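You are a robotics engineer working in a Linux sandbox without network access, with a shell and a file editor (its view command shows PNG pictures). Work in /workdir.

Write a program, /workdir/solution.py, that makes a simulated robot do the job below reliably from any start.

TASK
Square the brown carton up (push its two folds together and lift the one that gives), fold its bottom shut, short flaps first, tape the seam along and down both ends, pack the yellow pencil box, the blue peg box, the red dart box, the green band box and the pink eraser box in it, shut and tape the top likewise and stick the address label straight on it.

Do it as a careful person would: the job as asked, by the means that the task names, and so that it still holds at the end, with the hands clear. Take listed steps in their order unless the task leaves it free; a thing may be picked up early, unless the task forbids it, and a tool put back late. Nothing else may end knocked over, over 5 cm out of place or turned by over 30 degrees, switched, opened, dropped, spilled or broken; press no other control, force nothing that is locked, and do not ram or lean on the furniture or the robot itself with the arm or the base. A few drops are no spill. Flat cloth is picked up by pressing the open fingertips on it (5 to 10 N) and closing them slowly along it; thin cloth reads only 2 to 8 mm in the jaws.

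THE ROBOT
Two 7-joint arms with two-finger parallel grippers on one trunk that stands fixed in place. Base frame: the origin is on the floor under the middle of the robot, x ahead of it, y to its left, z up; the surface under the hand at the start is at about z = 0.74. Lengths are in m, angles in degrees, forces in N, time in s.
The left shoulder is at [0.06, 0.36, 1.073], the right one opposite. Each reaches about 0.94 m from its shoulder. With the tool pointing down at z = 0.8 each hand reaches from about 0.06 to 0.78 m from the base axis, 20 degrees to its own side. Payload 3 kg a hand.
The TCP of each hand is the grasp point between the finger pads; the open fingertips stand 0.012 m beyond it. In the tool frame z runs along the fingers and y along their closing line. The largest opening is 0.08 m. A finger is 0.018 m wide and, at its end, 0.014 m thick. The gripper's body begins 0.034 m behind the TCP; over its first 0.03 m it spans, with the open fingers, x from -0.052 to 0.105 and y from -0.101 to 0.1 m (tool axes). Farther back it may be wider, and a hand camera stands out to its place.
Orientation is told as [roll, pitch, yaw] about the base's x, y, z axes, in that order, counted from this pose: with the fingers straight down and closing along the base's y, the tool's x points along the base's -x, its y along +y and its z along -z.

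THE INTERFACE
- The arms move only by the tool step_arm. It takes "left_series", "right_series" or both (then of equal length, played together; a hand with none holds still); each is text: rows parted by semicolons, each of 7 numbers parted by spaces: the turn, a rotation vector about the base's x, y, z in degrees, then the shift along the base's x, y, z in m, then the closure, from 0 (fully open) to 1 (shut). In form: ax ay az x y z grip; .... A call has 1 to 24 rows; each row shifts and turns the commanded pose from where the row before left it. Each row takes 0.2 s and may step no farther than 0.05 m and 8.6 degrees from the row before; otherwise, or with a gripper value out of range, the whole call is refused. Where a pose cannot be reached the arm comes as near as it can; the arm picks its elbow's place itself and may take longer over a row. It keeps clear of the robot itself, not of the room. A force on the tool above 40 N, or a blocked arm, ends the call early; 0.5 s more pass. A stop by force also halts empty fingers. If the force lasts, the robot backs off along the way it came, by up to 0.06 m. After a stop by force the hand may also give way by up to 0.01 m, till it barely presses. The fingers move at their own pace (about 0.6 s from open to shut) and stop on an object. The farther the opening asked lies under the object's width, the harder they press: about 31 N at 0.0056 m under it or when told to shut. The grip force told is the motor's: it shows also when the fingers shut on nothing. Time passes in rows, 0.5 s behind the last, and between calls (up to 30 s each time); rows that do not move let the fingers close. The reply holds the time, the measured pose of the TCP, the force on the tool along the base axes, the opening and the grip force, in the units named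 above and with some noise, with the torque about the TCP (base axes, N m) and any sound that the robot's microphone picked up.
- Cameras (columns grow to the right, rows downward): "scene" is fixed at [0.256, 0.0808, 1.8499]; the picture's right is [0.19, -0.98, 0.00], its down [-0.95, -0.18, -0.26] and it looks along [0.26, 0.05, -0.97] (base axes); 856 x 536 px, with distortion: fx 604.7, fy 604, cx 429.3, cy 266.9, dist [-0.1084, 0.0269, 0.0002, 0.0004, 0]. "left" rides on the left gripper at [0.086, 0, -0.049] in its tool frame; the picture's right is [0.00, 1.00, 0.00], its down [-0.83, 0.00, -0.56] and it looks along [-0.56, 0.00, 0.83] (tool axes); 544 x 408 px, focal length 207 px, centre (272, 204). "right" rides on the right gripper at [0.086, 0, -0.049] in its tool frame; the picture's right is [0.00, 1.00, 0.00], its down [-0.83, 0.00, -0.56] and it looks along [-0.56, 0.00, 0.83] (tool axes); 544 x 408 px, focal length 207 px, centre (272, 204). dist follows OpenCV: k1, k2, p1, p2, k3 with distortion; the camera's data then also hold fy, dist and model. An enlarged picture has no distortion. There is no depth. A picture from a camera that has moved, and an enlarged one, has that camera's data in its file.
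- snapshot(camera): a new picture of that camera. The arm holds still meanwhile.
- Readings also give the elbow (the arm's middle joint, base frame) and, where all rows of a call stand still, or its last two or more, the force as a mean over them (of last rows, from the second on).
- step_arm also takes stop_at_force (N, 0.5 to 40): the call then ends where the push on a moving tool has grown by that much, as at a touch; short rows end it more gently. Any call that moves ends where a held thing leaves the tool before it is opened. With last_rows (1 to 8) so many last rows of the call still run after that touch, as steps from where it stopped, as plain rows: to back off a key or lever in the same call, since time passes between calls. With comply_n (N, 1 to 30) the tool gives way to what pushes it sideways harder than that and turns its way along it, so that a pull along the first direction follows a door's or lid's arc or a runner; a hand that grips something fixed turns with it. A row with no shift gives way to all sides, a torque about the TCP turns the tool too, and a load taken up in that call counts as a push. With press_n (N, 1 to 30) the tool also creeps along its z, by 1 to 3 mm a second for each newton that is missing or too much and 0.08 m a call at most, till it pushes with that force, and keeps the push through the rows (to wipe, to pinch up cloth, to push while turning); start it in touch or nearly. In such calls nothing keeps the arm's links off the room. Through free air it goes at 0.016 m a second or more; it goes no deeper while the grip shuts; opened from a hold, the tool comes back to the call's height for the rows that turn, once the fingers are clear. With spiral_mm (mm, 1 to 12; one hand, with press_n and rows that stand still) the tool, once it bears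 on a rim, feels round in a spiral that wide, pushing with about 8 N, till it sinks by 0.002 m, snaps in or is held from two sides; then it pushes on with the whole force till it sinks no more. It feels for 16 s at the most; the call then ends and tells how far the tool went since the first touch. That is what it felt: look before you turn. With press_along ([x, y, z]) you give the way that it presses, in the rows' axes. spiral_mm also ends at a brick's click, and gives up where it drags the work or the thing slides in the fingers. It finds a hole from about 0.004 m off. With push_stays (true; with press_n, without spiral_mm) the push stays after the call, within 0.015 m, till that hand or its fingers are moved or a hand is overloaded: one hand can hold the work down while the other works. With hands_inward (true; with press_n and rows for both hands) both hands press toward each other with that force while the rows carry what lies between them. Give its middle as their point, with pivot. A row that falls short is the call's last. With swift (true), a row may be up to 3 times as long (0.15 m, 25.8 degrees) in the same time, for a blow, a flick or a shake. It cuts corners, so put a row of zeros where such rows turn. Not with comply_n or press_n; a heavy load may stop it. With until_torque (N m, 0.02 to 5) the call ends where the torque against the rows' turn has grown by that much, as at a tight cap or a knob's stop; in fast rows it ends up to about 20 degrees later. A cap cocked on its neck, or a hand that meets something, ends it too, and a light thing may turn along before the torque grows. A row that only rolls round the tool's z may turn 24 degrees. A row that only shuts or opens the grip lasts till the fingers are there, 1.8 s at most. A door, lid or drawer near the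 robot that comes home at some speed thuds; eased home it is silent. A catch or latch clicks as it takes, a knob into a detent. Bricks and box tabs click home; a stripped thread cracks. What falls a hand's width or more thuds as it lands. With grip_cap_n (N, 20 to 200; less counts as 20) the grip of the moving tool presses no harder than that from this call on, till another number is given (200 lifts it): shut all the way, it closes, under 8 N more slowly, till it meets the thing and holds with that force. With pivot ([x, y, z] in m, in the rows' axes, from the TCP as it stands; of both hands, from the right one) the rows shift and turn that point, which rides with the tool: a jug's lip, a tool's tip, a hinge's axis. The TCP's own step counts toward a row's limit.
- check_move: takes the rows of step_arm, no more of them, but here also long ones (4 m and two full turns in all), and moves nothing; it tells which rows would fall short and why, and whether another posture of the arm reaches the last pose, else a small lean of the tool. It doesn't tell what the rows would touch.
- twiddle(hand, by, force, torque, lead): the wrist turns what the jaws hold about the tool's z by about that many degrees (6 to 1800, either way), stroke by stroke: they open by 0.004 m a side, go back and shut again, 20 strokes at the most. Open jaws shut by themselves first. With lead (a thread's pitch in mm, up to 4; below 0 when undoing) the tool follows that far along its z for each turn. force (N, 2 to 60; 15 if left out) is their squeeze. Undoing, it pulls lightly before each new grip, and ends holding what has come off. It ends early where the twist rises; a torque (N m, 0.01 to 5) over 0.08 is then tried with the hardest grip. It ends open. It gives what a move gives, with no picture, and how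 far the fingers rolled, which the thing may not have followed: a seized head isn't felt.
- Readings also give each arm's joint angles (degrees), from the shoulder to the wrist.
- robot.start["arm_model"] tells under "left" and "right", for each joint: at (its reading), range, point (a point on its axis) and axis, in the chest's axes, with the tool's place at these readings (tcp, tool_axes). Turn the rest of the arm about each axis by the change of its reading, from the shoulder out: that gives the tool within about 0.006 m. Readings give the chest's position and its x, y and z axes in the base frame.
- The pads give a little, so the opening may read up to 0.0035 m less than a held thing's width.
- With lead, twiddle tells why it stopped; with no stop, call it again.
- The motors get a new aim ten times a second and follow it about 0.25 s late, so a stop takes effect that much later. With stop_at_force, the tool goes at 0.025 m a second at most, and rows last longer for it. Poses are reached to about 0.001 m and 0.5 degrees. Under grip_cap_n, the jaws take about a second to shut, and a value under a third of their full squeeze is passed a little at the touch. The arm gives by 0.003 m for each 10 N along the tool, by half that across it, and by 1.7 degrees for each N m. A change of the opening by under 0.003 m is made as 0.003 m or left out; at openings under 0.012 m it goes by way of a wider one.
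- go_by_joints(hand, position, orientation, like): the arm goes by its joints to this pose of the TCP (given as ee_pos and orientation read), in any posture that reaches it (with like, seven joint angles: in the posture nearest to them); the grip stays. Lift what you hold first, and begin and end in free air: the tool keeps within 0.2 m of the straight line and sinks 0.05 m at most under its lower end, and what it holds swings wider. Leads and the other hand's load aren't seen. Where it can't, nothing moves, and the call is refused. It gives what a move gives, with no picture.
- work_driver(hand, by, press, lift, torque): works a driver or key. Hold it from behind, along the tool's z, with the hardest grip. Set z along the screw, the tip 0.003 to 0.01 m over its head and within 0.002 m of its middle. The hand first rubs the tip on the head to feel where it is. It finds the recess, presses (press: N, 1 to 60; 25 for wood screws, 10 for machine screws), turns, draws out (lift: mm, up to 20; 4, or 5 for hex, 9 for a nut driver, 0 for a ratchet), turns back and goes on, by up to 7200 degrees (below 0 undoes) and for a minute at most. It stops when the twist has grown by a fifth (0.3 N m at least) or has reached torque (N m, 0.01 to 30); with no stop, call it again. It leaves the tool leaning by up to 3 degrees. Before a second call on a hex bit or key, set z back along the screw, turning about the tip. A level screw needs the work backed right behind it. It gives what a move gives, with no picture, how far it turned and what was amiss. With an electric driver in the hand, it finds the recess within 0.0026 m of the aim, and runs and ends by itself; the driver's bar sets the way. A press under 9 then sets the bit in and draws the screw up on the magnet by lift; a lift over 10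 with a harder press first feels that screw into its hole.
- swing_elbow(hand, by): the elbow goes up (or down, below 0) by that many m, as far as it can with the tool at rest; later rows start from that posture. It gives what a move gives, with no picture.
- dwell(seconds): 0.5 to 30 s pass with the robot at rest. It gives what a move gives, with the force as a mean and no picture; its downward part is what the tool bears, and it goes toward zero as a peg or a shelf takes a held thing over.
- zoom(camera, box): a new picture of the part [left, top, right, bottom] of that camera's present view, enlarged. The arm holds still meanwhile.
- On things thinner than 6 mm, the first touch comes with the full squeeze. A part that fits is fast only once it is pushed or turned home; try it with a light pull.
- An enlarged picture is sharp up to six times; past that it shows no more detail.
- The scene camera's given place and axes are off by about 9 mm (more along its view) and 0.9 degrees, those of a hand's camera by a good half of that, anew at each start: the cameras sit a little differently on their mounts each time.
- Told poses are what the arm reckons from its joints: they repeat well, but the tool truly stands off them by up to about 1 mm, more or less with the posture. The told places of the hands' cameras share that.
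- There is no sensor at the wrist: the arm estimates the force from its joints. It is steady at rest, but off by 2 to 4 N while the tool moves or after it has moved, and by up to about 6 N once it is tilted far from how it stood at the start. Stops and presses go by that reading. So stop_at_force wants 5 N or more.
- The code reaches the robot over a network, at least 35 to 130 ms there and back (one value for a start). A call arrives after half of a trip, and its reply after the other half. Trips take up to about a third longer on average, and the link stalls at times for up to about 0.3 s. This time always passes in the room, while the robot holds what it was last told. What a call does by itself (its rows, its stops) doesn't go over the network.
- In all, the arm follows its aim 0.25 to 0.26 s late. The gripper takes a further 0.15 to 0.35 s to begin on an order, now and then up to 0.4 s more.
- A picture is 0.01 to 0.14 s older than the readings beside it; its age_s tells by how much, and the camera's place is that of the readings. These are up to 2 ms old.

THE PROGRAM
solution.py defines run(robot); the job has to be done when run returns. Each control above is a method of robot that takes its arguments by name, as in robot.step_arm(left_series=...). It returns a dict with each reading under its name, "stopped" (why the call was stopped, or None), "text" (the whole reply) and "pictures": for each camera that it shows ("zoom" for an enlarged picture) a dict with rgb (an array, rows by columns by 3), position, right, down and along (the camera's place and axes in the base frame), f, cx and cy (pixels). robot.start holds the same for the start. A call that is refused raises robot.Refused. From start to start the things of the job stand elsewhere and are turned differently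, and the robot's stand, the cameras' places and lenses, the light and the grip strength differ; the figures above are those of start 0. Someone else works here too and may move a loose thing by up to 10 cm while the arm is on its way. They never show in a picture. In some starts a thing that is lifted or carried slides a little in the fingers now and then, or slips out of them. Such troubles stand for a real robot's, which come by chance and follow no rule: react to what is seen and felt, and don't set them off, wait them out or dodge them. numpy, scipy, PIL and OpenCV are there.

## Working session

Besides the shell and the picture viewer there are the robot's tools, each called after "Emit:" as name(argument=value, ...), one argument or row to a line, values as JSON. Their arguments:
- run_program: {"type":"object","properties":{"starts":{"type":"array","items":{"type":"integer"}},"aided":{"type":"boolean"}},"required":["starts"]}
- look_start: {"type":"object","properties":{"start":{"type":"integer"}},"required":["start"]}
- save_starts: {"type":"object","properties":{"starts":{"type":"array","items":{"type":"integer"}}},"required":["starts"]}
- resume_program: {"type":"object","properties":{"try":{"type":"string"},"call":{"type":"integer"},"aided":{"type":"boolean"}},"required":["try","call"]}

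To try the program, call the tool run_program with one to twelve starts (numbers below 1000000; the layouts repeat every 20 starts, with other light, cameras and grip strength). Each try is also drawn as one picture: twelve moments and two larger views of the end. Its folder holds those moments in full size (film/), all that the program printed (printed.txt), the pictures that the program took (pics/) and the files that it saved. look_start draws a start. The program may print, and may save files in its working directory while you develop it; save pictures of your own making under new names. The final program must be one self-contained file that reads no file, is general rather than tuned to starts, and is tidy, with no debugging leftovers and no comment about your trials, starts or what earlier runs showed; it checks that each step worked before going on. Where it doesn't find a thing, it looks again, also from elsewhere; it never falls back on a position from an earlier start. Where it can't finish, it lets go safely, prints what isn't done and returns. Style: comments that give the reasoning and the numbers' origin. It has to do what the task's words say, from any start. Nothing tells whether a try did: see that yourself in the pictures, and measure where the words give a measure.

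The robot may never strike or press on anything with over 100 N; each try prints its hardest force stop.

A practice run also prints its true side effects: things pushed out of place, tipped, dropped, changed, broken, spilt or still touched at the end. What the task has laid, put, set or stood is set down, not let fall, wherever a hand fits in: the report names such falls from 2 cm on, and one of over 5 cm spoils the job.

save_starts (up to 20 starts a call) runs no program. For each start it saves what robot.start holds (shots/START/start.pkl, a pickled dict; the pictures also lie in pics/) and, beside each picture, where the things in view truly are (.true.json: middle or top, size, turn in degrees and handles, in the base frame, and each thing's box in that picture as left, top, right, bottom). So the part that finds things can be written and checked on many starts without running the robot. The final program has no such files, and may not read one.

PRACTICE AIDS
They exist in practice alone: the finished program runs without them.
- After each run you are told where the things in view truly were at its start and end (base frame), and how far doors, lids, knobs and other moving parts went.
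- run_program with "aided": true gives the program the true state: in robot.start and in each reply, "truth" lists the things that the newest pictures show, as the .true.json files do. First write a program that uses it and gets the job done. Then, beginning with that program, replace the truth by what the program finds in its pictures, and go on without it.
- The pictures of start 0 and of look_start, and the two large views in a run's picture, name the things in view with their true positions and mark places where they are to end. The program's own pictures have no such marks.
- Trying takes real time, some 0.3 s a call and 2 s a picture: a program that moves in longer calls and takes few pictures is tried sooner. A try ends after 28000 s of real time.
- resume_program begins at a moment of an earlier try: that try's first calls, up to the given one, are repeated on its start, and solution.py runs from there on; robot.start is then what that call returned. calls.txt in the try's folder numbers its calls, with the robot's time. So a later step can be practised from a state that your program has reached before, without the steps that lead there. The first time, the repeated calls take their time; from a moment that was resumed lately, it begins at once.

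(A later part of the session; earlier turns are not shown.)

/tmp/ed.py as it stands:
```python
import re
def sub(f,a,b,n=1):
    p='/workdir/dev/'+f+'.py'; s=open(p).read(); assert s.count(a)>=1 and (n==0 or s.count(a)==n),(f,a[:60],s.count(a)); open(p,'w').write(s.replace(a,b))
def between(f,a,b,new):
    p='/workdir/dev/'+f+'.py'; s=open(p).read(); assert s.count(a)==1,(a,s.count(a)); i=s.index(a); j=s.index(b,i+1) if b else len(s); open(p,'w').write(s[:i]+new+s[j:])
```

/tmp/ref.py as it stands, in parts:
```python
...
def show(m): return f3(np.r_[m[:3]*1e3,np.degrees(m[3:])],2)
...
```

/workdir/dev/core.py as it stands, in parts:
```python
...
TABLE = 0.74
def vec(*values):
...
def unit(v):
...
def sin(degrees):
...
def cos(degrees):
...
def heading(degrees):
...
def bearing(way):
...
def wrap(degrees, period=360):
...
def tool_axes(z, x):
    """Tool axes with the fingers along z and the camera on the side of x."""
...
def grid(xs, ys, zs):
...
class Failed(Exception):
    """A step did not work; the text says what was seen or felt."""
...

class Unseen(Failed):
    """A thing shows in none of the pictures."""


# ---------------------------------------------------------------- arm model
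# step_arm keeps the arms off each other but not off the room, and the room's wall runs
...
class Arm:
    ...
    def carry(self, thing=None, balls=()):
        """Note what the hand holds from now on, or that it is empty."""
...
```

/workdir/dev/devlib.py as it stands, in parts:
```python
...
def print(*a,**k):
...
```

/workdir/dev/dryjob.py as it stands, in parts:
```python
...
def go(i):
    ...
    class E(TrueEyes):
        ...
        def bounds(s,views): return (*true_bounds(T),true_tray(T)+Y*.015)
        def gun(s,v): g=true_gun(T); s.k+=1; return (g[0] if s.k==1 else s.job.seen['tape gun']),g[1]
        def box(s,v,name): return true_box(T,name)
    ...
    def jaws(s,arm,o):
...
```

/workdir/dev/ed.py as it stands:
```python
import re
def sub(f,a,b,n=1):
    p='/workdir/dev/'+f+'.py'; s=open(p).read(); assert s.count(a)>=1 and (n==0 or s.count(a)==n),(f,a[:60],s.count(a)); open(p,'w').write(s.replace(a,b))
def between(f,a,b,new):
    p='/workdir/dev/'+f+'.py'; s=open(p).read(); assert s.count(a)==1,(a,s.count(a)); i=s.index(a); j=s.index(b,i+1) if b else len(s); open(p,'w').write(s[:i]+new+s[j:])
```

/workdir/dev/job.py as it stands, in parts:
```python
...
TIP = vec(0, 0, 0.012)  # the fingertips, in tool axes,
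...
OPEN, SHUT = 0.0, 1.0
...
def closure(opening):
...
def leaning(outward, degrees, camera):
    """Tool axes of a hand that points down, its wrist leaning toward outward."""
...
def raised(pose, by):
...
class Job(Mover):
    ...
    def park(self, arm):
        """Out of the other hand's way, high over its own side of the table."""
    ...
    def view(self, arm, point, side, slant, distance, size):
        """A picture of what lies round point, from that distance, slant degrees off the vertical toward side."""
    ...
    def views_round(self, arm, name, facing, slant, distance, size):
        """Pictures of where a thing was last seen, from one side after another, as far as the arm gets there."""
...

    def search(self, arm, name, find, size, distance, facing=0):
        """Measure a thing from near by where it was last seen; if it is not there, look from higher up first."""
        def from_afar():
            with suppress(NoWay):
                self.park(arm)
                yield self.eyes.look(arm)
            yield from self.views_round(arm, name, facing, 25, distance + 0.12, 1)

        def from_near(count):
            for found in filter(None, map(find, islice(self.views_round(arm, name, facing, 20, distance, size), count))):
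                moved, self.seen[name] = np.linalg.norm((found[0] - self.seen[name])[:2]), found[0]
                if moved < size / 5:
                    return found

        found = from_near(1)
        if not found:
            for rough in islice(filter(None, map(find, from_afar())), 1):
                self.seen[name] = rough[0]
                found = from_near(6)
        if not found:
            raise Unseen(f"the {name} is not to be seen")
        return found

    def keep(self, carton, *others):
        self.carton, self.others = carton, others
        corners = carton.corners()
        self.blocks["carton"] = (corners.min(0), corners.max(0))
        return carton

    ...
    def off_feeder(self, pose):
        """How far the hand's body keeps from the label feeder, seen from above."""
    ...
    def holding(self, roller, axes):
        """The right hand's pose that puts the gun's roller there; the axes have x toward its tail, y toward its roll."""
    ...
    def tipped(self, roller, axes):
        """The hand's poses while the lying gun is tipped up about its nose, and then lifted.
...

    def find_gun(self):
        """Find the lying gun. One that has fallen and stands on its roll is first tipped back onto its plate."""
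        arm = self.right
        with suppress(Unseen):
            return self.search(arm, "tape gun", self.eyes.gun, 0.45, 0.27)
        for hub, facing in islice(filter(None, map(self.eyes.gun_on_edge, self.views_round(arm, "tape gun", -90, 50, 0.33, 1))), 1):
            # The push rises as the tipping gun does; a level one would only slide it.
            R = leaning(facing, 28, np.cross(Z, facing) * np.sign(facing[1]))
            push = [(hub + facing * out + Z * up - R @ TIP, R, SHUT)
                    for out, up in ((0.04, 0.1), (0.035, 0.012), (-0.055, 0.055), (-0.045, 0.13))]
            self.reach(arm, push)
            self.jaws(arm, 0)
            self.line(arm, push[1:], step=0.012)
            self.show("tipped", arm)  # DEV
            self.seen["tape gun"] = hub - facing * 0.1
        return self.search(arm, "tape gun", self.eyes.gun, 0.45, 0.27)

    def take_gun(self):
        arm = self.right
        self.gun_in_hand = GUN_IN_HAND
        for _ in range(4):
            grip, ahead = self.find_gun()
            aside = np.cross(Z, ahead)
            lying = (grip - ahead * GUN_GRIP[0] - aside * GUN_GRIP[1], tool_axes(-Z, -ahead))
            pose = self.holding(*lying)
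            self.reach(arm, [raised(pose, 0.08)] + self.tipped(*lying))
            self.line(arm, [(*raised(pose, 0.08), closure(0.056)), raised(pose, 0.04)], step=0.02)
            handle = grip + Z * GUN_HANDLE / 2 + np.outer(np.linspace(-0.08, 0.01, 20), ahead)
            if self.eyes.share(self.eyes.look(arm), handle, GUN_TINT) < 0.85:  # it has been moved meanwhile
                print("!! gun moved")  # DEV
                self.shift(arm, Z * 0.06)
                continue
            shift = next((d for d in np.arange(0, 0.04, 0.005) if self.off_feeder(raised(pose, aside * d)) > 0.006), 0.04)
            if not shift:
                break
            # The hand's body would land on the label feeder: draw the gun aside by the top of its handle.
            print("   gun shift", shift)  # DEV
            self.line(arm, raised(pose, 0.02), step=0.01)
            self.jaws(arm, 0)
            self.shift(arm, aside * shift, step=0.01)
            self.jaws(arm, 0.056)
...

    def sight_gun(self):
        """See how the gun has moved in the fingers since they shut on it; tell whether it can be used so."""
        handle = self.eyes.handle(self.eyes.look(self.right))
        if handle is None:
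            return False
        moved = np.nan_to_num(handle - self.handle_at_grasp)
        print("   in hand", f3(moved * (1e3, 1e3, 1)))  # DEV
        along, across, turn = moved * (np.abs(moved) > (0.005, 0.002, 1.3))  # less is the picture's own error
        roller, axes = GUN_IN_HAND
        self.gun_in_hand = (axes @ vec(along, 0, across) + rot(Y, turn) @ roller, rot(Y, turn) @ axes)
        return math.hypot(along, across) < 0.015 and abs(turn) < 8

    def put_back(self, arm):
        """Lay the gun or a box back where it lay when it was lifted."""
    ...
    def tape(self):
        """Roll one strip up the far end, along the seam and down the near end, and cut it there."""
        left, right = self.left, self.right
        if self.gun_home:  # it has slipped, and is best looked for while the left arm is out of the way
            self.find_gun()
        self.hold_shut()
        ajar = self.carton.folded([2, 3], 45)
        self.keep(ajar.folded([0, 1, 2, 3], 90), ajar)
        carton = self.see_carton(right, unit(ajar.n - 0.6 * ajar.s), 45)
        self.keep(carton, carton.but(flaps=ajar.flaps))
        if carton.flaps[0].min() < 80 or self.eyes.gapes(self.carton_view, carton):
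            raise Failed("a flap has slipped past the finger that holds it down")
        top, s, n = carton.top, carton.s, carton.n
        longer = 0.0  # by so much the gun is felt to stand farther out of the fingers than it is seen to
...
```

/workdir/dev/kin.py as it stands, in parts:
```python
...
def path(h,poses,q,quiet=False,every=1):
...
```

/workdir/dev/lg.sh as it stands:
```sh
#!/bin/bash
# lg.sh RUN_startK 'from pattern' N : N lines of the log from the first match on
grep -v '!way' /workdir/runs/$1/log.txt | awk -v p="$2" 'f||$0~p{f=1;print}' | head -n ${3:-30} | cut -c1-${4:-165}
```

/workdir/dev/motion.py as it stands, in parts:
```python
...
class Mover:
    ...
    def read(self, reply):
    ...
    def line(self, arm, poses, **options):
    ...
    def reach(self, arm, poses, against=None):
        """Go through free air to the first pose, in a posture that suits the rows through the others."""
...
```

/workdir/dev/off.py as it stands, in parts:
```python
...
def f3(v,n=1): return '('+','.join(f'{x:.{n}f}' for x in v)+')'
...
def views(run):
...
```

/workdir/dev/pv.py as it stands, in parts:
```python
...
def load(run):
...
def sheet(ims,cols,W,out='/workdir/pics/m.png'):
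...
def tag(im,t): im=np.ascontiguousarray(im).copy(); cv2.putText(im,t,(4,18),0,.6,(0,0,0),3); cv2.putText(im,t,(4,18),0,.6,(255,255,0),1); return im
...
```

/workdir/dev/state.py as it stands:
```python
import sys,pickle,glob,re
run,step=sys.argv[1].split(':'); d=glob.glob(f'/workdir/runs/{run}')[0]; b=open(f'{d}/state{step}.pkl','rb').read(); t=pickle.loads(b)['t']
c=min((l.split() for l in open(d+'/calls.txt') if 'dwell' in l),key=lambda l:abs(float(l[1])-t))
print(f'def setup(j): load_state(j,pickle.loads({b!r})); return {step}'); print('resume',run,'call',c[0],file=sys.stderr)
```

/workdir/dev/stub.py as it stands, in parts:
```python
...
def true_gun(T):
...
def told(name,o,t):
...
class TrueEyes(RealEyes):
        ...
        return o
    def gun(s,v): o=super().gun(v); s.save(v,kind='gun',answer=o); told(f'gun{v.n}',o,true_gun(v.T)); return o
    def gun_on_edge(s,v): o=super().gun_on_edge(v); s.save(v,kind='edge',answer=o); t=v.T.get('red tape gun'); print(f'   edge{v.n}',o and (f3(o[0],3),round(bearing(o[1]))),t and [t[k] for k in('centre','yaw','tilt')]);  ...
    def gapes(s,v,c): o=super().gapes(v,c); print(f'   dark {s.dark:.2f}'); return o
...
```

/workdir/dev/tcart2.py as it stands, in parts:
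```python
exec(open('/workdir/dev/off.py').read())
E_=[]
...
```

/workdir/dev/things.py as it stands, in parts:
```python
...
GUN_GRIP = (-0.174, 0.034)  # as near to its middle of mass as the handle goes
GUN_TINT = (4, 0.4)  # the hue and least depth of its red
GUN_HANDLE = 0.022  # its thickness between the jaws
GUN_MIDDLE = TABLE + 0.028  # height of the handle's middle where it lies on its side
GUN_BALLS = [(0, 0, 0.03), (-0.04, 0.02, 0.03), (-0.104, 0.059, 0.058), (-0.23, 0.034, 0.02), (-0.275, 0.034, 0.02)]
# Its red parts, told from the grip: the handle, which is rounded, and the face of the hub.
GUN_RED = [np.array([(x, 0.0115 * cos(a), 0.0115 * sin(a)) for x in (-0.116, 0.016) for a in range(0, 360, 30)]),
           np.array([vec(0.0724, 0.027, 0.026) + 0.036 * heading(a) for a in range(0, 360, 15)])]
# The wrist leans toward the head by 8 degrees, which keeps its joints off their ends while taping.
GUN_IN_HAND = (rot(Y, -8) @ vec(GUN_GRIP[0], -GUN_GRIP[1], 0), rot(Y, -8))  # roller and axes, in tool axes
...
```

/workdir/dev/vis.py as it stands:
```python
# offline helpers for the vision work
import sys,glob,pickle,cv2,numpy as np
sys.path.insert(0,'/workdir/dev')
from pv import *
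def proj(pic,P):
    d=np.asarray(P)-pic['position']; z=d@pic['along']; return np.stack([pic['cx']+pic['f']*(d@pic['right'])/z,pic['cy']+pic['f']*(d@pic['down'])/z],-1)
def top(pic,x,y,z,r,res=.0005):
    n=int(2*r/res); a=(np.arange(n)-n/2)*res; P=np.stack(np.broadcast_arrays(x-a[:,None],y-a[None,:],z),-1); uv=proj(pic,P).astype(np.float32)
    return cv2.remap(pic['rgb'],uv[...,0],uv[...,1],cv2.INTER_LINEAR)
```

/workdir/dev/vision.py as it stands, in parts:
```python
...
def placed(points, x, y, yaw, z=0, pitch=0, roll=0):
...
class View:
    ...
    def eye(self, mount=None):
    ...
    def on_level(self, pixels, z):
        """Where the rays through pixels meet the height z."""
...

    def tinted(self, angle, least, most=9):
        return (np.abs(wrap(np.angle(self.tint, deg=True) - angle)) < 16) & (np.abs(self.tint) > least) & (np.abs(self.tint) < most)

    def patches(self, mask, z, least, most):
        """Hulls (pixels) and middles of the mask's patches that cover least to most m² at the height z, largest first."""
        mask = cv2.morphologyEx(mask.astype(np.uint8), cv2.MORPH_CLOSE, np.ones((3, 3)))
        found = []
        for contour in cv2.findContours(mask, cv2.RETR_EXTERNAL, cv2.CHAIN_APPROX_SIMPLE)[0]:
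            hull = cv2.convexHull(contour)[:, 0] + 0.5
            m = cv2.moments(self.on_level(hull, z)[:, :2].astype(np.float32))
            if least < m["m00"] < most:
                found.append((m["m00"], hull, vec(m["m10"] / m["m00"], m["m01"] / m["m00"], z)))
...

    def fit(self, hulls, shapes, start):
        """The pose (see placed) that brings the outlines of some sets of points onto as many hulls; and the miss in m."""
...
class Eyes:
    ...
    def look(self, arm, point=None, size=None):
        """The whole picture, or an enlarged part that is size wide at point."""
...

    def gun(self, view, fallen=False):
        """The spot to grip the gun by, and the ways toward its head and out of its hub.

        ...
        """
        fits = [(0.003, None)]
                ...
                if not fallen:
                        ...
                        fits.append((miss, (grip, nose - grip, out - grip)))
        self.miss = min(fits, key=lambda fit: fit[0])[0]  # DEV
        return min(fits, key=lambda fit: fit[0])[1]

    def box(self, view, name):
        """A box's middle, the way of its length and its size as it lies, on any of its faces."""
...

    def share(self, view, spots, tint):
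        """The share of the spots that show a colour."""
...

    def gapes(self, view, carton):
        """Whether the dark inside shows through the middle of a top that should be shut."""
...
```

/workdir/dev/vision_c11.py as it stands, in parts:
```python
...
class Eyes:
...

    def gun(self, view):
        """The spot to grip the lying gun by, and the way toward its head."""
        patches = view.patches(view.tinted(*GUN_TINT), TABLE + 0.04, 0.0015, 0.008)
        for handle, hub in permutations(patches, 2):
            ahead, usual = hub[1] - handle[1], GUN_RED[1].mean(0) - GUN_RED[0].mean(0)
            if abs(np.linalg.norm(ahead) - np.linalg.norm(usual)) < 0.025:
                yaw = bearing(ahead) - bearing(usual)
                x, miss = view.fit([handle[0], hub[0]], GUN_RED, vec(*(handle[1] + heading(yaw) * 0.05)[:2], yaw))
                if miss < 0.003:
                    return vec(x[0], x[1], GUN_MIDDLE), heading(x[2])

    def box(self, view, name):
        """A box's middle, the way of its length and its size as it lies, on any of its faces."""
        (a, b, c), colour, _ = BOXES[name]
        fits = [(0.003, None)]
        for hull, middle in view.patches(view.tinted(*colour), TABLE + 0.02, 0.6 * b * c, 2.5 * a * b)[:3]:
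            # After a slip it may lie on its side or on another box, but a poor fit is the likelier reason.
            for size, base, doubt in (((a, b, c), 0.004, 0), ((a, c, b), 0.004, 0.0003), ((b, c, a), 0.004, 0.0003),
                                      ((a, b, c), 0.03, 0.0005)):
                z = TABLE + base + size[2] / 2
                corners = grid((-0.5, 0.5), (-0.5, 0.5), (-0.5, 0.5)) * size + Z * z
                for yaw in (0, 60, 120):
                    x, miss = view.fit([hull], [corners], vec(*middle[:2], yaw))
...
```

```bash
cd /workdir; cat > /tmp/e2.py <<'E'
exec(open('/workdir/dev/ed.py').read())
between('vision','    def gun(self, view','    def box(self, view','''    def gun(self, view):
        """The spot to grip the gun by, and the ways toward its head and out of its hub.

        It lies on its plate, but after a fall it may lean on something or stand on its roll.
        """
        fits = [(0.0035, None)]
        for handle, hub in permutations(view.patches(view.tinted(*GUN_TINT), TABLE + 0.04, 0.0012, 0.01), 2):
            ahead, usual = hub[1] - handle[1], GUN_RED[1].mean(0) - GUN_RED[0].mean(0)
            if abs(np.linalg.norm(ahead) - np.linalg.norm(usual)) > 0.05:
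                continue
            yaw = bearing(ahead) - bearing(usual)
            hulls, start = [handle[0], hub[0]], (*(handle[1] + heading(yaw) * 0.05)[:2], yaw)
            x, miss = view.fit(hulls, [shape + Z * GUN_MIDDLE for shape in GUN_RED], start)
            fits.append((miss, (vec(*x[:2], GUN_MIDDLE), heading(x[2]), Z)))
            for roll in (-80, -40, 0, 40, 80) if miss > 0.0012 else ():
                x, miss = view.fit(hulls, GUN_RED, (*start, GUN_MIDDLE + 0.02, 0, roll))
                grip, nose, out = placed(np.array([(0, 0, 0), X, Z]), *x)
                if 0 < grip[2] - TABLE < 0.12 and (view.eye()[0] - grip) @ (out - grip) > 0 and (out - grip)[2] < cos(5):
                    fits.append((miss + 0.0007, (grip, nose - grip, out - grip)))  # a freer fit is always a little better
        return min(fits, key=lambda fit: fit[0])[1]

''')
sub('things','+ 0.036 * heading(a)','+ 0.0355 * heading(a)')
between('job','    def search(self, arm','    def keep(self','''    def search(self, arm, name, find, size, distance, facing=0):
        """Measure a thing from near by where it was last seen; if it is not there, look from farther off first."""
        def from_afar():
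            with suppress(NoWay):
                self.park(arm)
                yield self.eyes.look(arm)
            for slant in (40, 20):
                yield from self.views_round(arm, name, facing, slant, distance + 0.12, 1)

        def from_near(count):
            for found in filter(None, map(find, islice(self.views_round(arm, name, facing, 20, distance, size), count))):
                moved, self.seen[name] = np.linalg.norm((found[0] - self.seen[name])[:2]), found[0]
                if moved < size / 5:
                    return found

        if found := from_near(1):
            return found
        for rough in filter(None, map(find, from_afar())):
            self.seen[name] = rough[0]
            return from_near(4) or rough
        raise Failed(f"the {name} is not to be seen")

''')
between('core','class Unseen','# ---------------------------------------------------------------- arm model','')
between('job','    def find_gun(self):','    def sight_gun','''    def find_gun(self):
        """Find the gun. One that has fallen and stands on its roll is first tipped back toward its plate."""
        arm = self.right
        for _ in range(4):
            grip, ahead, out = self.search(arm, "tape gun", self.eyes.gun, 0.45, 0.27)
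            if out[2] > cos(52):  # tilted any farther, the hand would meet the table
                return grip, ahead, out
            hub, facing = grip + GUN_RED[1].mean(0) @ (ahead, np.cross(out, ahead), out), unit(out * vec(1, 1, 0))
            # The push rises as the tipping gun does; a level one would only slide it.
            R = leaning(facing, 28, np.cross(Z, facing) * np.sign(facing[1]))
            push = [(hub + facing * along + Z * up - R @ TIP, R, SHUT)
                    for along, up in ((0.04, 0.1), (0.035, 0.012), (-0.055, 0.055), (-0.045, 0.13))]
            self.reach(arm, push)
            self.jaws(arm, 0)
            self.line(arm, push[1:], step=0.008)
            self.show("tipped", arm)  # DEV
            self.seen["tape gun"] = grip - facing * 0.05
        raise Failed("the tape gun does not lie down")

    def take_gun(self):
        arm = self.right
        self.gun_in_hand = GUN_IN_HAND
        for _ in range(4):
            grip, ahead, out = self.find_gun()
            aside = np.cross(out, ahead)
            lying = (grip - ahead * GUN_GRIP[0] - aside * GUN_GRIP[1], tool_axes(-out, -ahead))
            pose = self.holding(*lying)
            self.reach(arm, [raised(pose, out * 0.08)] + self.tipped(*lying))
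            self.line(arm, [(*arm.pose, closure(0.056)), raised(pose, out * 0.04)], step=0.02)
            handle = grip + out * GUN_HANDLE / 2 + np.outer(np.linspace(-0.08, 0.01, 20), ahead)
            if self.eyes.share(self.eyes.look(arm), handle, GUN_TINT) < 0.85:  # it has been moved meanwhile
                print("!! gun moved")  # DEV
                self.shift(arm, Z * 0.06)
                continue
            shift = next((d for d in np.arange(0, 0.04, 0.005) if self.off_feeder(raised(pose, aside * d)) > 0.006), 0.04)
            if not shift or out[2] < 1:
                break
            # The hand's body would land on the label feeder: draw the gun aside by the top of its handle.
            print("   gun shift", shift)  # DEV
            self.line(arm, raised(pose, 0.02), step=0.01)
            self.jaws(arm, 0)
            self.shift(arm, aside * shift, step=0.01)
            self.jaws(arm, 0.056)
            self.shift(arm, Z * 0.06)
            self.seen["tape gun"] = grip + aside * shift
        else:
            raise Failed("the hand finds no room at the tape gun")
        self.line(arm, pose, step=0.008)
        self.jaws(arm, 0)
        self.show(f"gun {arm.squeeze}", arm)  # DEV
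        self.handle_at_grasp = self.eyes.handle(self.eyes.look(arm))
        if abs(arm.width - GUN_HANDLE) > 0.004 or self.handle_at_grasp is None:
            raise Failed("the fingers have missed the tape gun's handle")
        self.gun_home, self.strength = self.gun_home or lying, arm.squeeze
        arm.carry("tape gun", [(*(GUN_IN_HAND[0] + GUN_IN_HAND[1] @ vec(-a, b, 0)), r) for a, b, r in GUN_BALLS])
        self.line(arm, self.tipped(*lying)[1:], step=0.015, turn=4)

''')
sub('job','''        if self.gun_home:  # it has slipped, and is best looked for while the left arm is out of the way
            self.find_gun()
''','''        if self.gun_home and self.find_gun()[2][2] < 1:  # it has slipped, and leans on something
            self.take_gun()
            self.put_back(right)
''')
between('stub','    def gun_on_edge','    def gapes','')
sub('stub',"told(f'gun{v.n}',o,true_gun(v.T));","told(f'gun{v.n}'+(f' tilt {np.degrees(np.arccos(o[2][2])):.0f}' if o and o[2][2]<1 else ''),o,true_gun(v.T));")
sub('dryjob',"['tape gun']),g[1]","['tape gun']),g[1],Z")
E
python3 /tmp/e2.py; STATE=084_start104:4 dev/mk.sh < /tmp/s104.txt
```

```text
resume 084_start104 call 94
```

Emit:
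resume_program(
  try="084_start104",
  call=112,
  aided=true,
)

```text
start 104: the program ran to its end; ended at 373 s after 91 calls; force stops 0; side effects: none; picture: runs/089_start104/film.png
truly, at the start (base frame, m): brown carton middle [0.434, 0.097, 0.742], turned -90.0 degrees; yellow pencil box middle [0.47, 0.457, 0.754], turned 65.0 degrees; brown carton inside top [0.394, 0.097, 0.813], turned -90.0 degrees; blue peg box middle [0.546, 0.419, 0.76], turned 65.0 degrees; red dart box middle [0.624, 0.386, 0.755], turned 65.0 degrees; green band box middle [0.548, 0.541, 0.761], turned 65.0 degrees; pink eraser box middle [0.638, 0.499, 0.757], turned 65.0 degrees; address label middle [0.487, -0.437, 0.815], turned -61.0 degrees; grey stock tray middle [0.567, 0.464, 0.746], turned 65.0 degrees; brown carton back top flap middle [0.515, -0.043, 0.751], turned to 0.0 degrees (shut 90.0, open 0.0); brown carton back wall middle [0.434, -0.043, 0.751], turned to 178.0 degrees (shut 90.0, open 0.0); brown carton front top flap middle [0.515, 0.097, 0.742], turned to 0.0 degrees (shut 90.0, open 0.0); brown carton left top flap middle [0.511, 0.127, 0.748], turned to 0.0 degrees (shut 90.0, open 0.0); red tape gun middle [0.502, -0.217, 0.769], turned -3.0 degrees; brown carton back bottom flap middle [0.352, -0.043, 0.751], turned to 0.0 degrees (shut 90.0, open 0.0); brown carton left wall middle [0.434, 0.127, 0.748], turned to 2.0 degrees (shut 90.0, open 0.0)
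truly, at the end (base frame, m): brown carton middle [0.477, 0.141, 0.856], turned 177.0 degrees; yellow pencil box middle [0.47, 0.457, 0.754], turned 65.0 degrees; brown carton inside top [0.474, 0.069, 0.896], turned 177.0 degrees; blue peg box middle [0.546, 0.419, 0.76], turned 65.0 degrees; red dart box middle [0.624, 0.386, 0.755], turned 65.0 degrees; pink eraser box middle [0.638, 0.499, 0.757], turned 65.0 degrees; address label middle [0.487, -0.437, 0.815], turned -61.0 degrees; brown carton front bottom flap middle [0.476, 0.113, 0.924], turned to 51.9 degrees (shut 90.0, open 0.0); label feeder middle [0.51, -0.424, 0.777], turned -61.0 degrees; brown carton right bottom flap middle [0.407, 0.072, 0.9], turned to 87.1 degrees (shut 90.0, open 0.0); brown carton left bottom flap middle [0.539, 0.066, 0.9], turned to 87.1 degrees (shut 90.0, open 0.0); brown carton back bottom flap middle [0.471, 0.025, 0.924], turned to 51.8 degrees (shut 90.0, open 0.0); brown carton right wall middle [0.371, 0.073, 0.856], turned to 89.6 degrees (shut 90.0, open 0.0); red tape gun middle [0.35, -0.245, 0.781], turned 22.0 degrees; grey stock tray middle [0.567, 0.464, 0.746], turned 65.0 degrees; brown carton back wall middle [0.47, -0.003, 0.856], turned to 90.4 degrees (shut 90.0, open 0.0)
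truly, parts that move: brown carton back top flap turns from 90 (shut) to 0 (open) degrees: 0 at the start, 0 to 1.6 on the way, 1.1 at the end; brown carton back wall turns from 90 (shut) to 0 (open) degrees: 178 at the start, 90.4 to 178 on the way, 90.4 at the end; brown carton front top flap turns from 90 (shut) to 0 (open) degrees: 0 at the start, 0 to 0.9 on the way, 0.9 at the end; brown carton left top flap turns from 90 (shut) to 0 (open) degrees: 0 at the start, 0 to 0 on the way, 0 at the end; brown carton back bottom flap turns from 90 (shut) to 0 (open) degrees: 0 at the start, 0 to 88.9 on the way, 51.8 at the end; brown carton left wall turns from 90 (shut) to 0 (open) degrees: 2 at the start, 2 to 89.6 on the way, 89.6 at the end; brown carton right bottom flap turns from 90 (shut) to 0 (open) degrees: 89.6 at the start, 87.1 to 89.6 on the way, 87.1 at the end; brown carton right wall turns from 90 (shut) to 0 (open) degrees: 89.5 at the start, 89.4 to 89.6 on the way, 89.6 at the end
Could not tape the bottom: the tape gun is not to be seen
Could not tape the bottom: the tape gun is not to be seen
ABORT
```

```bash
cd /workdir; dev/lg.sh 089_start104 '^## 4' 64 130 | grep -v 'gun.. None' | head -24
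```

```text
## 4 tape the bottom t=246
  !plan right view (0.25,30.76,3.03,1.23,5.02) (0.0,0.0,0.0,0.0,0.0) (89,-91,-49,169,-64,95,79) -> (89,-91,-49,169,-64,95,79)
  !plan right view (0.66,22.21,0.79,4.53,0.06) (0.0,0.0,0.0,0.0,0.0) (-45,-86,69,138,59,91,53) -> (-45,-86,69,138,59,91,53)
Could not tape the bottom: the tape gun is not to be seen
[] |L (474,85,1108) e(0.2,-0.1,-0.3) F(-0.5,0.1,0.7) w16.1 |R (515,-233,1070) e(0.2,-0.4,0.2) F(0.0,-2.2,1.2) w16.1
   q (32,-10,1,124,0,66,-59) (18,-15,-2,137,-2,54,-163)
    {'front b': 51.9, 'back b': 51.8, 'right b': 87.1} [[0.477, 0.141, 0.856], 177.0, 90]
   standing (0.473,0.067) d(1,-1) yaw -2.6 skew 0.0 (85,85,53,49) q0.80 err (-0.8,-1.9) 0.0 -0.2 
  !plan right view (0.25,30.76,3.03,1.23,5.07) (0.0,0.0,0.0,0.0,0.0) (89,-91,-49,169,-64,95,79) -> (89,-91,-49,169,-64,95,79)
  !plan right view (0.66,22.21,0.79,4.53,0.11) (0.0,0.0,0.0,0.0,0.0) (-45,-86,69,138,59,91,53) -> (-45,-86,69,138,59,91,53)
Could not tape the bottom: the tape gun is not to be seen
[] |L (473,88,1109) e(0.1,0.0,0.0) F(0.9,1.0,0.1) w31.8 |R (516,-233,1071) e(0.5,0.3,0.4) F(-0.8,-1.3,-0.4) w31.8
   q (31,-11,2,125,1,66,-59) (18,-15,-2,137,-2,54,-163)
    {'front b': 51.9, 'back b': 51.8, 'right b': 87.1} [[0.477, 0.141, 0.856], 177.0, 90]
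ABORT
```

```bash
cd /workdir; python3 - <<'E'
import sys; sys.path.insert(0,'/workdir/dev')
from pv import *
V=[v for v in load('089_start104') if v.get('kind')=='gun'][:12]; sheet([tag(v['pic']['rgb'],str(v['n'])) for v in V],4,330)
E
```

```text
(no output)
```

View /workdir/pics/m.png

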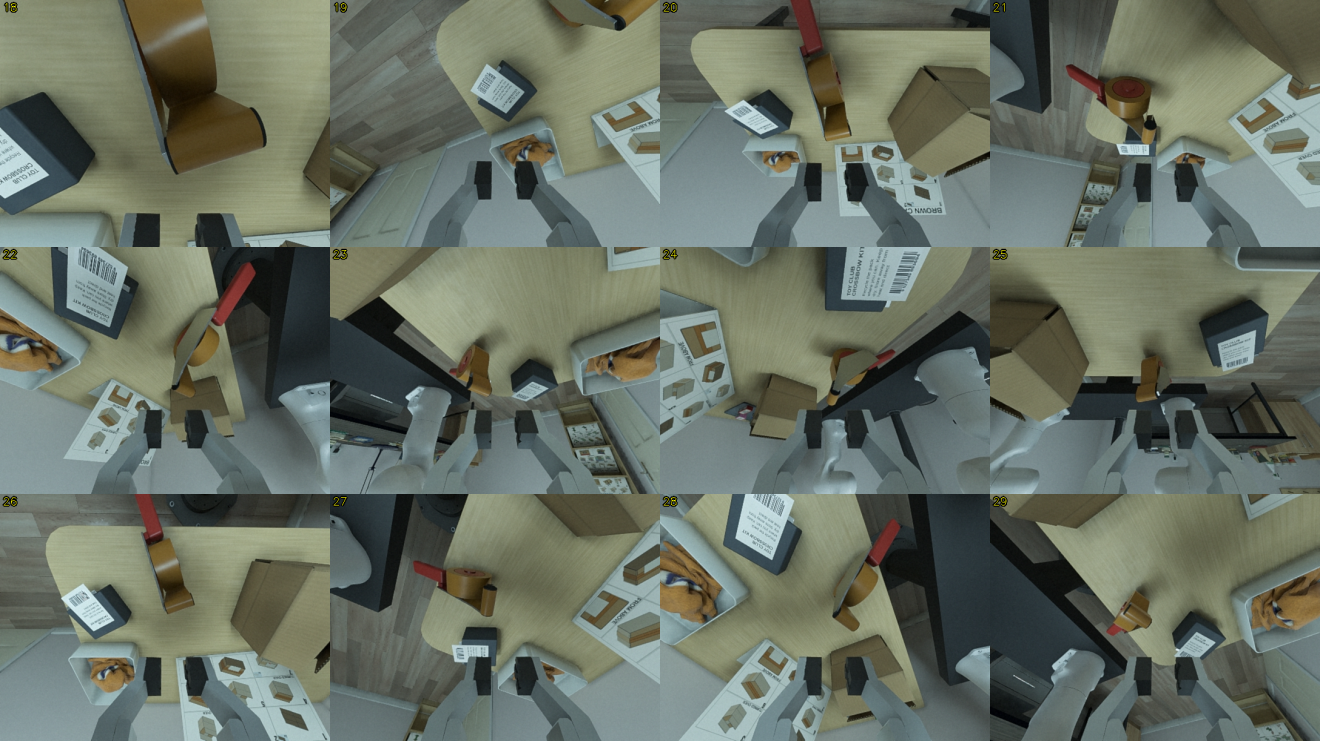

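```bash
cd /workdir; cat > /tmp/v.py <<'E'
exec(open('/workdir/dev/off.py').read())
e,V=views('089_start104'); v=[v for v in V if v.rec['n']==21][0]
for k,c in v.rec['cams'].items(): vars(e.cameras[k]).update(c)
P=v.patches(v.tinted(*GUN_TINT),TABLE+.04,.0003,.03)
for h,m in P: print(f3(m,3),cv2.contourArea(v.on_level(h,.78)[:,:2].astype(np.float32)))
im=cv2.resize(np.clip(v.rgb*1.5,0,255).astype(np.uint8),None,fx=4,fy=4,interpolation=cv2.INTER_CUBIC)
for h,m in P: cv2.polylines(im,[(h*4).astype(np.int32)],True,(0,255,0))
for handle,hub in permutations(P[:2],2):
    ahead, usual = hub[1] - handle[1], GUN_RED[1].mean(0) - GUN_RED[0].mean(0); yaw = bearing(ahead) - bearing(usual); start=(*(handle[1] + heading(yaw) * 0.05)[:2], yaw)
    for roll in (-80,-40,0,40,80): x,miss=v.fit([handle[0],hub[0]],GUN_RED,(*start,GUN_MIDDLE+.02,0,roll)); print(roll,f3(x,3),f'{miss*1e3:.1f}')
cv2.imwrite('/workdir/pics/m.png',im[350:900,400:1250,::-1])
E
python3 /tmp/v.py
```

```text
(0.289,-0.258,0.780) 0.00396121480946765
(0.375,-0.224,0.780) 0.0018896351215109686
-80 (0.311,-0.283,15.998,0.746,-29.738,-93.927) 4.4
-40 (0.311,-0.283,15.998,0.746,-29.737,-93.927) 4.4
0 (0.311,-0.283,15.998,0.746,-29.738,-93.928) 4.4
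40 (0.311,-0.283,15.998,0.746,-29.738,-93.928) 4.4
80 (0.311,-0.266,28.154,0.699,-6.919,82.728) 10.2
-80 (0.364,-0.197,-232.044,0.822,-54.972,-59.246) 2.4
-40 (0.330,-0.222,-201.156,0.800,-42.035,93.325) 9.9
0 (0.364,-0.197,-232.044,0.822,-54.972,-59.246) 2.4
40 (0.330,-0.222,-201.156,0.800,-42.036,93.330) 9.9
80 (0.330,-0.222,-201.156,0.800,-42.036,93.330) 9.9
```

View /workdir/pics/m.png

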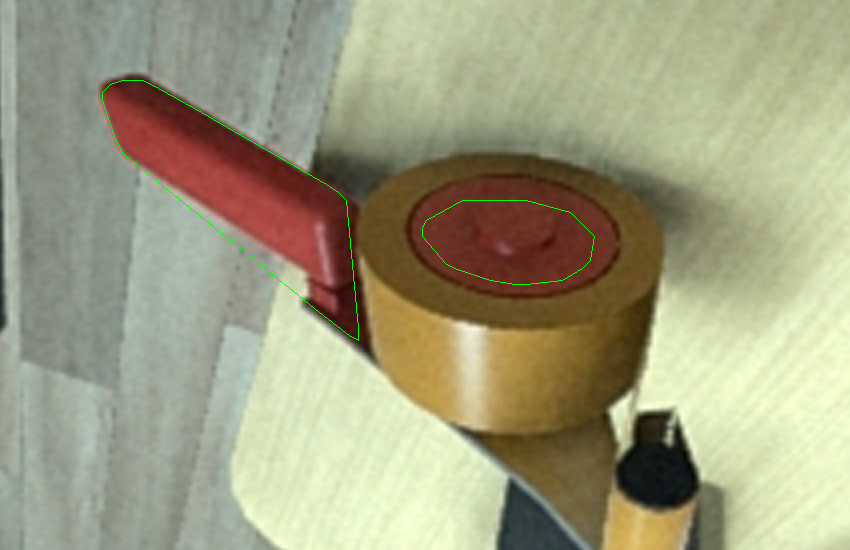

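```bash
cd /workdir; cat > /tmp/e2.py <<'E'
exec(open('/workdir/dev/ed.py').read())
between('vision','    def tinted(self','    def patches','''    def tinted(self, hue, least, spread=16):
        return (np.abs(wrap(np.angle(self.tint, deg=True) - hue)) < spread) & (np.abs(self.tint) > least)

''')
sub('things','GUN_TINT = (4, 0.4)  # the hue and least depth of its red','GUN_TINT = (9, 0.4, 21)  # hue, least depth and spread of its red, which reaches halfway to the tape\'s orange')
between('things','# Its red parts, told','# The wrist leans','''# Its red parts, told from the grip: the rounded handle with its bracket, and the face of the hub.
GUN_RED = [np.r_[[(x, 0.0115 * cos(a), 0.0115 * sin(a)) for x in (-0.116, 0.016) for a in range(0, 360, 30)],
                 grid((0.003, 0.016), (-0.008, 0.008), (-0.024,))],
           np.array([vec(0.0724, 0.027, 0.026) + 0.036 * heading(a) for a in range(0, 360, 15)])]
''')
sub('vision','''                if 0 < grip[2] - TABLE < 0.12 and (view''','''                if -0.02 < grip[2] - TABLE < 0.1 and abs(x[4]) < 42 and (view''')
sub('vision','''        return min(fits, key=lambda fit: fit[0])[1]

    def box(''','''        self.miss = min(fits, key=lambda fit: fit[0])[0]  # DEV
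        return min(fits, key=lambda fit: fit[0])[1]

    def box(''')
sub('vision','fits = [(0.0035, None)]','fits = [(0.0045, None)]')
sub('job','''            self.seen[name] = rough[0]
            return from_near(4) or rough
''','''            if enlarged := find(self.eyes.look(arm, rough[0], size)):
                self.seen[name] = enlarged[0]
                return from_near(4) or enlarged
''')
E
python3 /tmp/e2.py; cat > dev/tgun.py <<'E'
exec(open('/workdir/dev/off.py').read())
def tg(T):
    t=T['red tape gun']; u=heading(t['yaw']); w=np.cross(Z,u); p=np.array(t['centre'])+u*(.138+GUN_GRIP[0])+w*(-.052+GUN_GRIP[1]); p[2]=GUN_MIDDLE; return p,u
for run in sys.argv[1:]:
    e,V=views(run); s=run[4:]+':'
    for v in V:
        r=v.rec
        if r.get('kind') not in('gun','edge') and r['n']>4: continue
        for k,c in r['cams'].items(): vars(e.cameras[k]).update(c)
        t=r['truth'].get('red tape gun'); b=e.gun(v)
        if b is None: s+=' -'*(r['n']>4); continue
        s+=f" [{r['n']} m{e.miss*1e3:.1f} "
        if t and t['tilt']<3: p,u=tg(r['truth']); s+='err'+f3((b[0]-p)*1e3,0)+f'{bearing(b[1])-bearing(u):.1f}'
        else: s+=f3(b[0]*1e3,0)+f'{bearing(b[1]):.0f}'
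        s+=f' p{np.degrees(np.arcsin(b[1][2])):.0f} t{np.degrees(np.arccos(b[2][2])):.0f}]' if b[2][2]<1 else ']'
    print(s)
E
python3 dev/tgun.py 084_start10{0,1,2,3,5} 088_start104 089_start104
```

```text
start100: [1 m1.1 err(1,1,0)-0.1] [2 m0.7 err(-1,2,0)-1.3] [3 m1.0 err(1,1,0)0.6] [19 m0.7 err(0,2,0)-0.5] [56 m0.8 (457,-169,768)-7]
start101: [1 m1.4 err(0,1,0)0.5] [3 m1.6 err(0,1,0)1.0] [20 m0.6 (423,-316,768)3] [58 m0.7 (424,-317,768)3]
start102: [1 m1.4 err(1,-1,0)0.8] [2 m0.8 err(-0,1,0)-0.7] [3 m1.1 err(1,-1,0)1.2] [4 m1.2 err(-0,1,0)-0.2] [18 m0.5 (553,-174,768)2]
start103: [1 m1.5 err(-1,1,0)-0.1] [3 m1.3 err(-1,-0,0)0.8] [18 m0.7 (387,-235,768)-4]
start105: [1 m1.6 err(-1,1,0)0.5] [3 m1.9 (418,-341,768)1] [19 m0.8 (417,-342,768)0] [21 m0.8 err(-1,1,0)0.1]
start104: - - - - - - - - - [27 m1.9 (316,-264,774)24 p34 t93] - - [30 m1.8 (325,-311,790)-16 p15 t43] [31 m1.6 (325,-311,786)-15 p15 t40] [32 m2.6 (325,-310,785)-12 p12 t42] [33 m2.2 (322,-312,785)-16 p12 t39] [34 m3.1 (321,-309,783)-13 p12 t40] [35 m2.8 (323,-310,794)-16 p14 t43] - - [39 m1.8 (325,-311,789)-15 p15 t42] [40 m1.6 (325,-312,786)-16 p15 t40] [41 m2.4 (325,-311,787)-13 p13 t42] [42 m2.2 (322,-312,785)-16 p12 t40] [43 m3.4 (320,-308,779)-13 p12 t40] [44 m3.0 (321,-309,791)-16 p14 t43] [45 m2.0 (324,-310,790)-16 p14 t42] -
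start104: - - - [21 m3.3 (312,-263,771)20 p34 t92] - - - - - - - - - - - - - [36 m3.2 (312,-265,769)20 p33 t92] - - - - - - - - - -
```

```bash
cd /workdir; sed -i 's/for slant in (40, 20):/for slant in (45, 20):/' dev/job.py; STATE=084_start104:4 dev/mk.sh < /tmp/s104.txt
```

```text
resume 084_start104 call 94
```

Emit:
resume_program(
  try="084_start104",
  call=112,
  aided=true,
)

```text
start 104: the program ran to its end; ended at 355 s after 81 calls; force stops 0; side effects: none; picture: runs/090_start104/film.png
truly, at the start (base frame, m): brown carton middle [0.434, 0.097, 0.742], turned -90.0 degrees; yellow pencil box middle [0.47, 0.457, 0.754], turned 65.0 degrees; brown carton inside top [0.394, 0.097, 0.813], turned -90.0 degrees; blue peg box middle [0.546, 0.419, 0.76], turned 65.0 degrees; red dart box middle [0.624, 0.386, 0.755], turned 65.0 degrees; green band box middle [0.548, 0.541, 0.761], turned 65.0 degrees; pink eraser box middle [0.638, 0.499, 0.757], turned 65.0 degrees; address label middle [0.487, -0.437, 0.815], turned -61.0 degrees; grey stock tray middle [0.567, 0.464, 0.746], turned 65.0 degrees; brown carton back top flap middle [0.515, -0.043, 0.751], turned to 0.0 degrees (shut 90.0, open 0.0); brown carton back wall middle [0.434, -0.043, 0.751], turned to 178.0 degrees (shut 90.0, open 0.0); brown carton front top flap middle [0.515, 0.097, 0.742], turned to 0.0 degrees (shut 90.0, open 0.0); brown carton left top flap middle [0.511, 0.127, 0.748], turned to 0.0 degrees (shut 90.0, open 0.0); red tape gun middle [0.502, -0.217, 0.769], turned -3.0 degrees; brown carton back bottom flap middle [0.352, -0.043, 0.751], turned to 0.0 degrees (shut 90.0, open 0.0); brown carton left wall middle [0.434, 0.127,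 0.748], turned to 2.0 degrees (shut 90.0, open 0.0)
truly, at the end (base frame, m): brown carton middle [0.476, 0.138, 0.856], turned 178.0 degrees; yellow pencil box middle [0.47, 0.457, 0.754], turned 65.0 degrees; brown carton inside top [0.474, 0.067, 0.896], turned 178.0 degrees; blue peg box middle [0.546, 0.419, 0.76], turned 65.0 degrees; red dart box middle [0.624, 0.386, 0.755], turned 65.0 degrees; pink eraser box middle [0.638, 0.499, 0.757], turned 65.0 degrees; address label middle [0.487, -0.437, 0.815], turned -61.0 degrees; brown carton front bottom flap middle [0.475, 0.11, 0.924], turned to 51.9 degrees (shut 90.0, open 0.0); label feeder middle [0.51, -0.424, 0.777], turned -61.0 degrees; brown carton right bottom flap middle [0.407, 0.069, 0.9], turned to 87.1 degrees (shut 90.0, open 0.0); brown carton left bottom flap middle [0.54, 0.064, 0.9], turned to 87.1 degrees (shut 90.0, open 0.0); brown carton back bottom flap middle [0.471, 0.023, 0.924], turned to 51.8 degrees (shut 90.0, open 0.0); brown carton right wall middle [0.372, 0.07, 0.856], turned to 89.6 degrees (shut 90.0, open 0.0); red tape gun middle [0.35, -0.245, 0.781], turned 22.0 degrees; grey stock tray middle [0.567, 0.464, 0.746], turned 65.0 degrees; brown carton back wall middle [0.47, -0.005, 0.856], turned to 90.4 degrees (shut 90.0, open 0.0)
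truly, parts that move: brown carton back top flap turns from 90 (shut) to 0 (open) degrees: 0 at the start, 0 to 1.8 on the way, 1.5 at the end; brown carton back wall turns from 90 (shut) to 0 (open) degrees: 178 at the start, 90.4 to 178 on the way, 90.4 at the end; brown carton front top flap turns from 90 (shut) to 0 (open) degrees: 0 at the start, 0 to 0.7 on the way, 0.7 at the end; brown carton left top flap turns from 90 (shut) to 0 (open) degrees: 0 at the start, 0 to 0 on the way, 0 at the end; brown carton back bottom flap turns from 90 (shut) to 0 (open) degrees: 0 at the start, 0 to 88.9 on the way, 51.8 at the end; brown carton left wall turns from 90 (shut) to 0 (open) degrees: 2 at the start, 2 to 89.6 on the way, 89.6 at the end; brown carton right bottom flap turns from 90 (shut) to 0 (open) degrees: 89.6 at the start, 87.1 to 89.6 on the way, 87.1 at the end; brown carton right wall turns from 90 (shut) to 0 (open) degrees: 89.5 at the start, 89.5 to 89.6 on the way, 89.6 at the end
Could not tape the bottom: the tape gun is not to be seen
Could not tape the bottom: the tape gun is not to be seen
ABORT
```

```bash
cd /workdir; dev/lg.sh 090_start104 '^## 4' 64 130 | grep -v 'gun.. None\|!plan' | head -24
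```

```text
## 4 tape the bottom t=245
Could not tape the bottom: the tape gun is not to be seen
[] |L (474,85,1109) e(0.1,0.1,0.0) F(0.1,0.0,0.0) w16.1 |R (515,-232,1070) e(-0.1,0.5,-0.4) F(-0.7,-1.7,1.3) w16.1
   q (32,-10,1,124,0,66,-59) (18,-15,-2,137,-2,54,-163)
    {'front b': 51.9, 'back b': 51.8, 'right b': 87.1} [[0.476, 0.138, 0.856], 178.0, 90]
   standing (0.473,0.065) d(1,-0) yaw -2.2 skew 0.0 (85,85,53,46) q0.79 err (-0.2,-1.6) -0.3 -0.4 (-2,-2,1,-6)
Could not tape the bottom: the tape gun is not to be seen
[] |L (473,85,1109) e(-0.0,-0.1,0.1) F(0.8,0.9,0.0) w31.8 |R (515,-233,1070) e(-0.2,0.2,0.3) F(-0.9,-0.6,0.7) w31.8
   q (29,-10,4,125,1,66,-59) (18,-15,-2,137,-2,54,-162)
    {'front b': 51.9, 'back b': 51.8, 'right b': 87.1} [[0.476, 0.138, 0.856], 178.0, 90]
ABORT
```

```bash
cd /workdir; dev/lg.sh 090_start104 '^## 4' 18 100; python3 - <<'E'
import sys; sys.path.insert(0,'/workdir/dev')
from pv import *
V=[v for v in load('090_start104') if v.get('kind')=='gun'][2:8]; sheet([tag(v['pic']['rgb'],str(v['n'])) for v in V],3,300)
E
```

```text
## 4 tape the bottom t=245
    gun18 None true (0.323,-0.275,0.768)
    gun19 None 
  !plan right no IK (0.285,-0.233,1.019)
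  !plan right view (0.70,23.93,2.86,5.08,-0.38) (0.0,0.0,0.0,0.0,0.0) (-4,-23,51,143,-2,57,105) -> (
    gun20 None true (0.323,-0.275,0.768)
  !plan right view (1.70,23.93,3.03,9.08,0.38) (0.0,0.0,0.0,0.0,0.0) (-29,54,86,98,-53,102,-175) -> 
    gun21 None true (0.323,-0.275,0.768)
    gun22 None 
    gun23 None 
    gun24 None true (0.323,-0.275,0.768)
    gun25 None true (0.323,-0.275,0.768)
    gun26 None true (0.323,-0.275,0.768)
    gun27 None true (0.323,-0.275,0.768)
    gun28 None true (0.323,-0.275,0.768)
    gun29 None true (0.323,-0.275,0.768)
Could not tape the bottom: the tape gun is not to be seen
[] |L (474,85,1109) e(0.1,0.1,0.0) F(0.1,0.0,0.0) w16.1 |R (515,-232,1070) e(-0.1,0.5,-0.4) F(-0.7,-
```

View /workdir/pics/m.png

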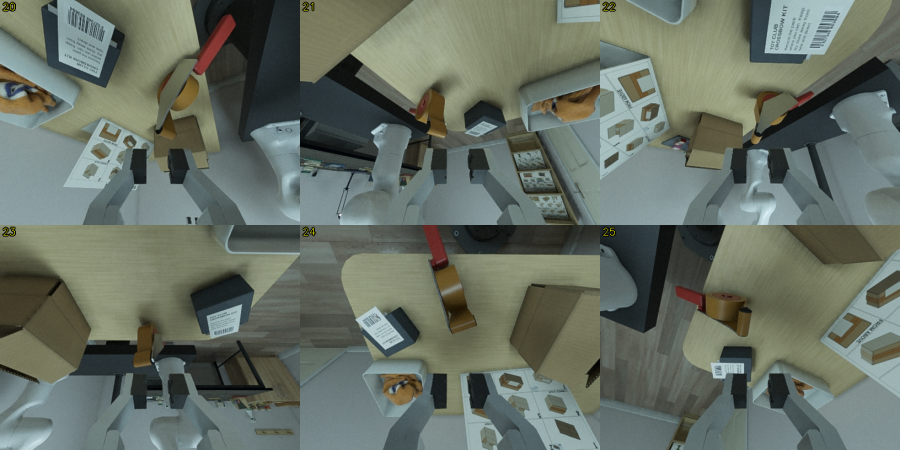

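```bash
cd /workdir; cat > /tmp/e2.py <<'E'
exec(open('/workdir/dev/ed.py').read())
sub('job','''        if self.gun_home and self.find_gun()[2][2] < 1:  # it has slipped, and leans on something
            self.take_gun()
            self.put_back(right)
''','''        if self.gun_home:  # it has slipped: if it leans on something now, it is first laid back in its place
            self.park(left)
            if self.find_gun()[2][2] < 1:
                self.take_gun()
                self.put_back(right)
''')
sub('job','''            for slant in (45, 20):
                yield from self.views_round(arm, name, facing, slant, distance + 0.12, 1)''','''            for slant, turn in ((40, 0), (20, 0), (45, 30)):
                yield from self.views_round(arm, name, facing + turn, slant, distance + 0.12, 1)''')
E
python3 /tmp/e2.py; STATE=084_start104:4 dev/mk.sh < /tmp/s104.txt
```

```text
resume 084_start104 call 94
```

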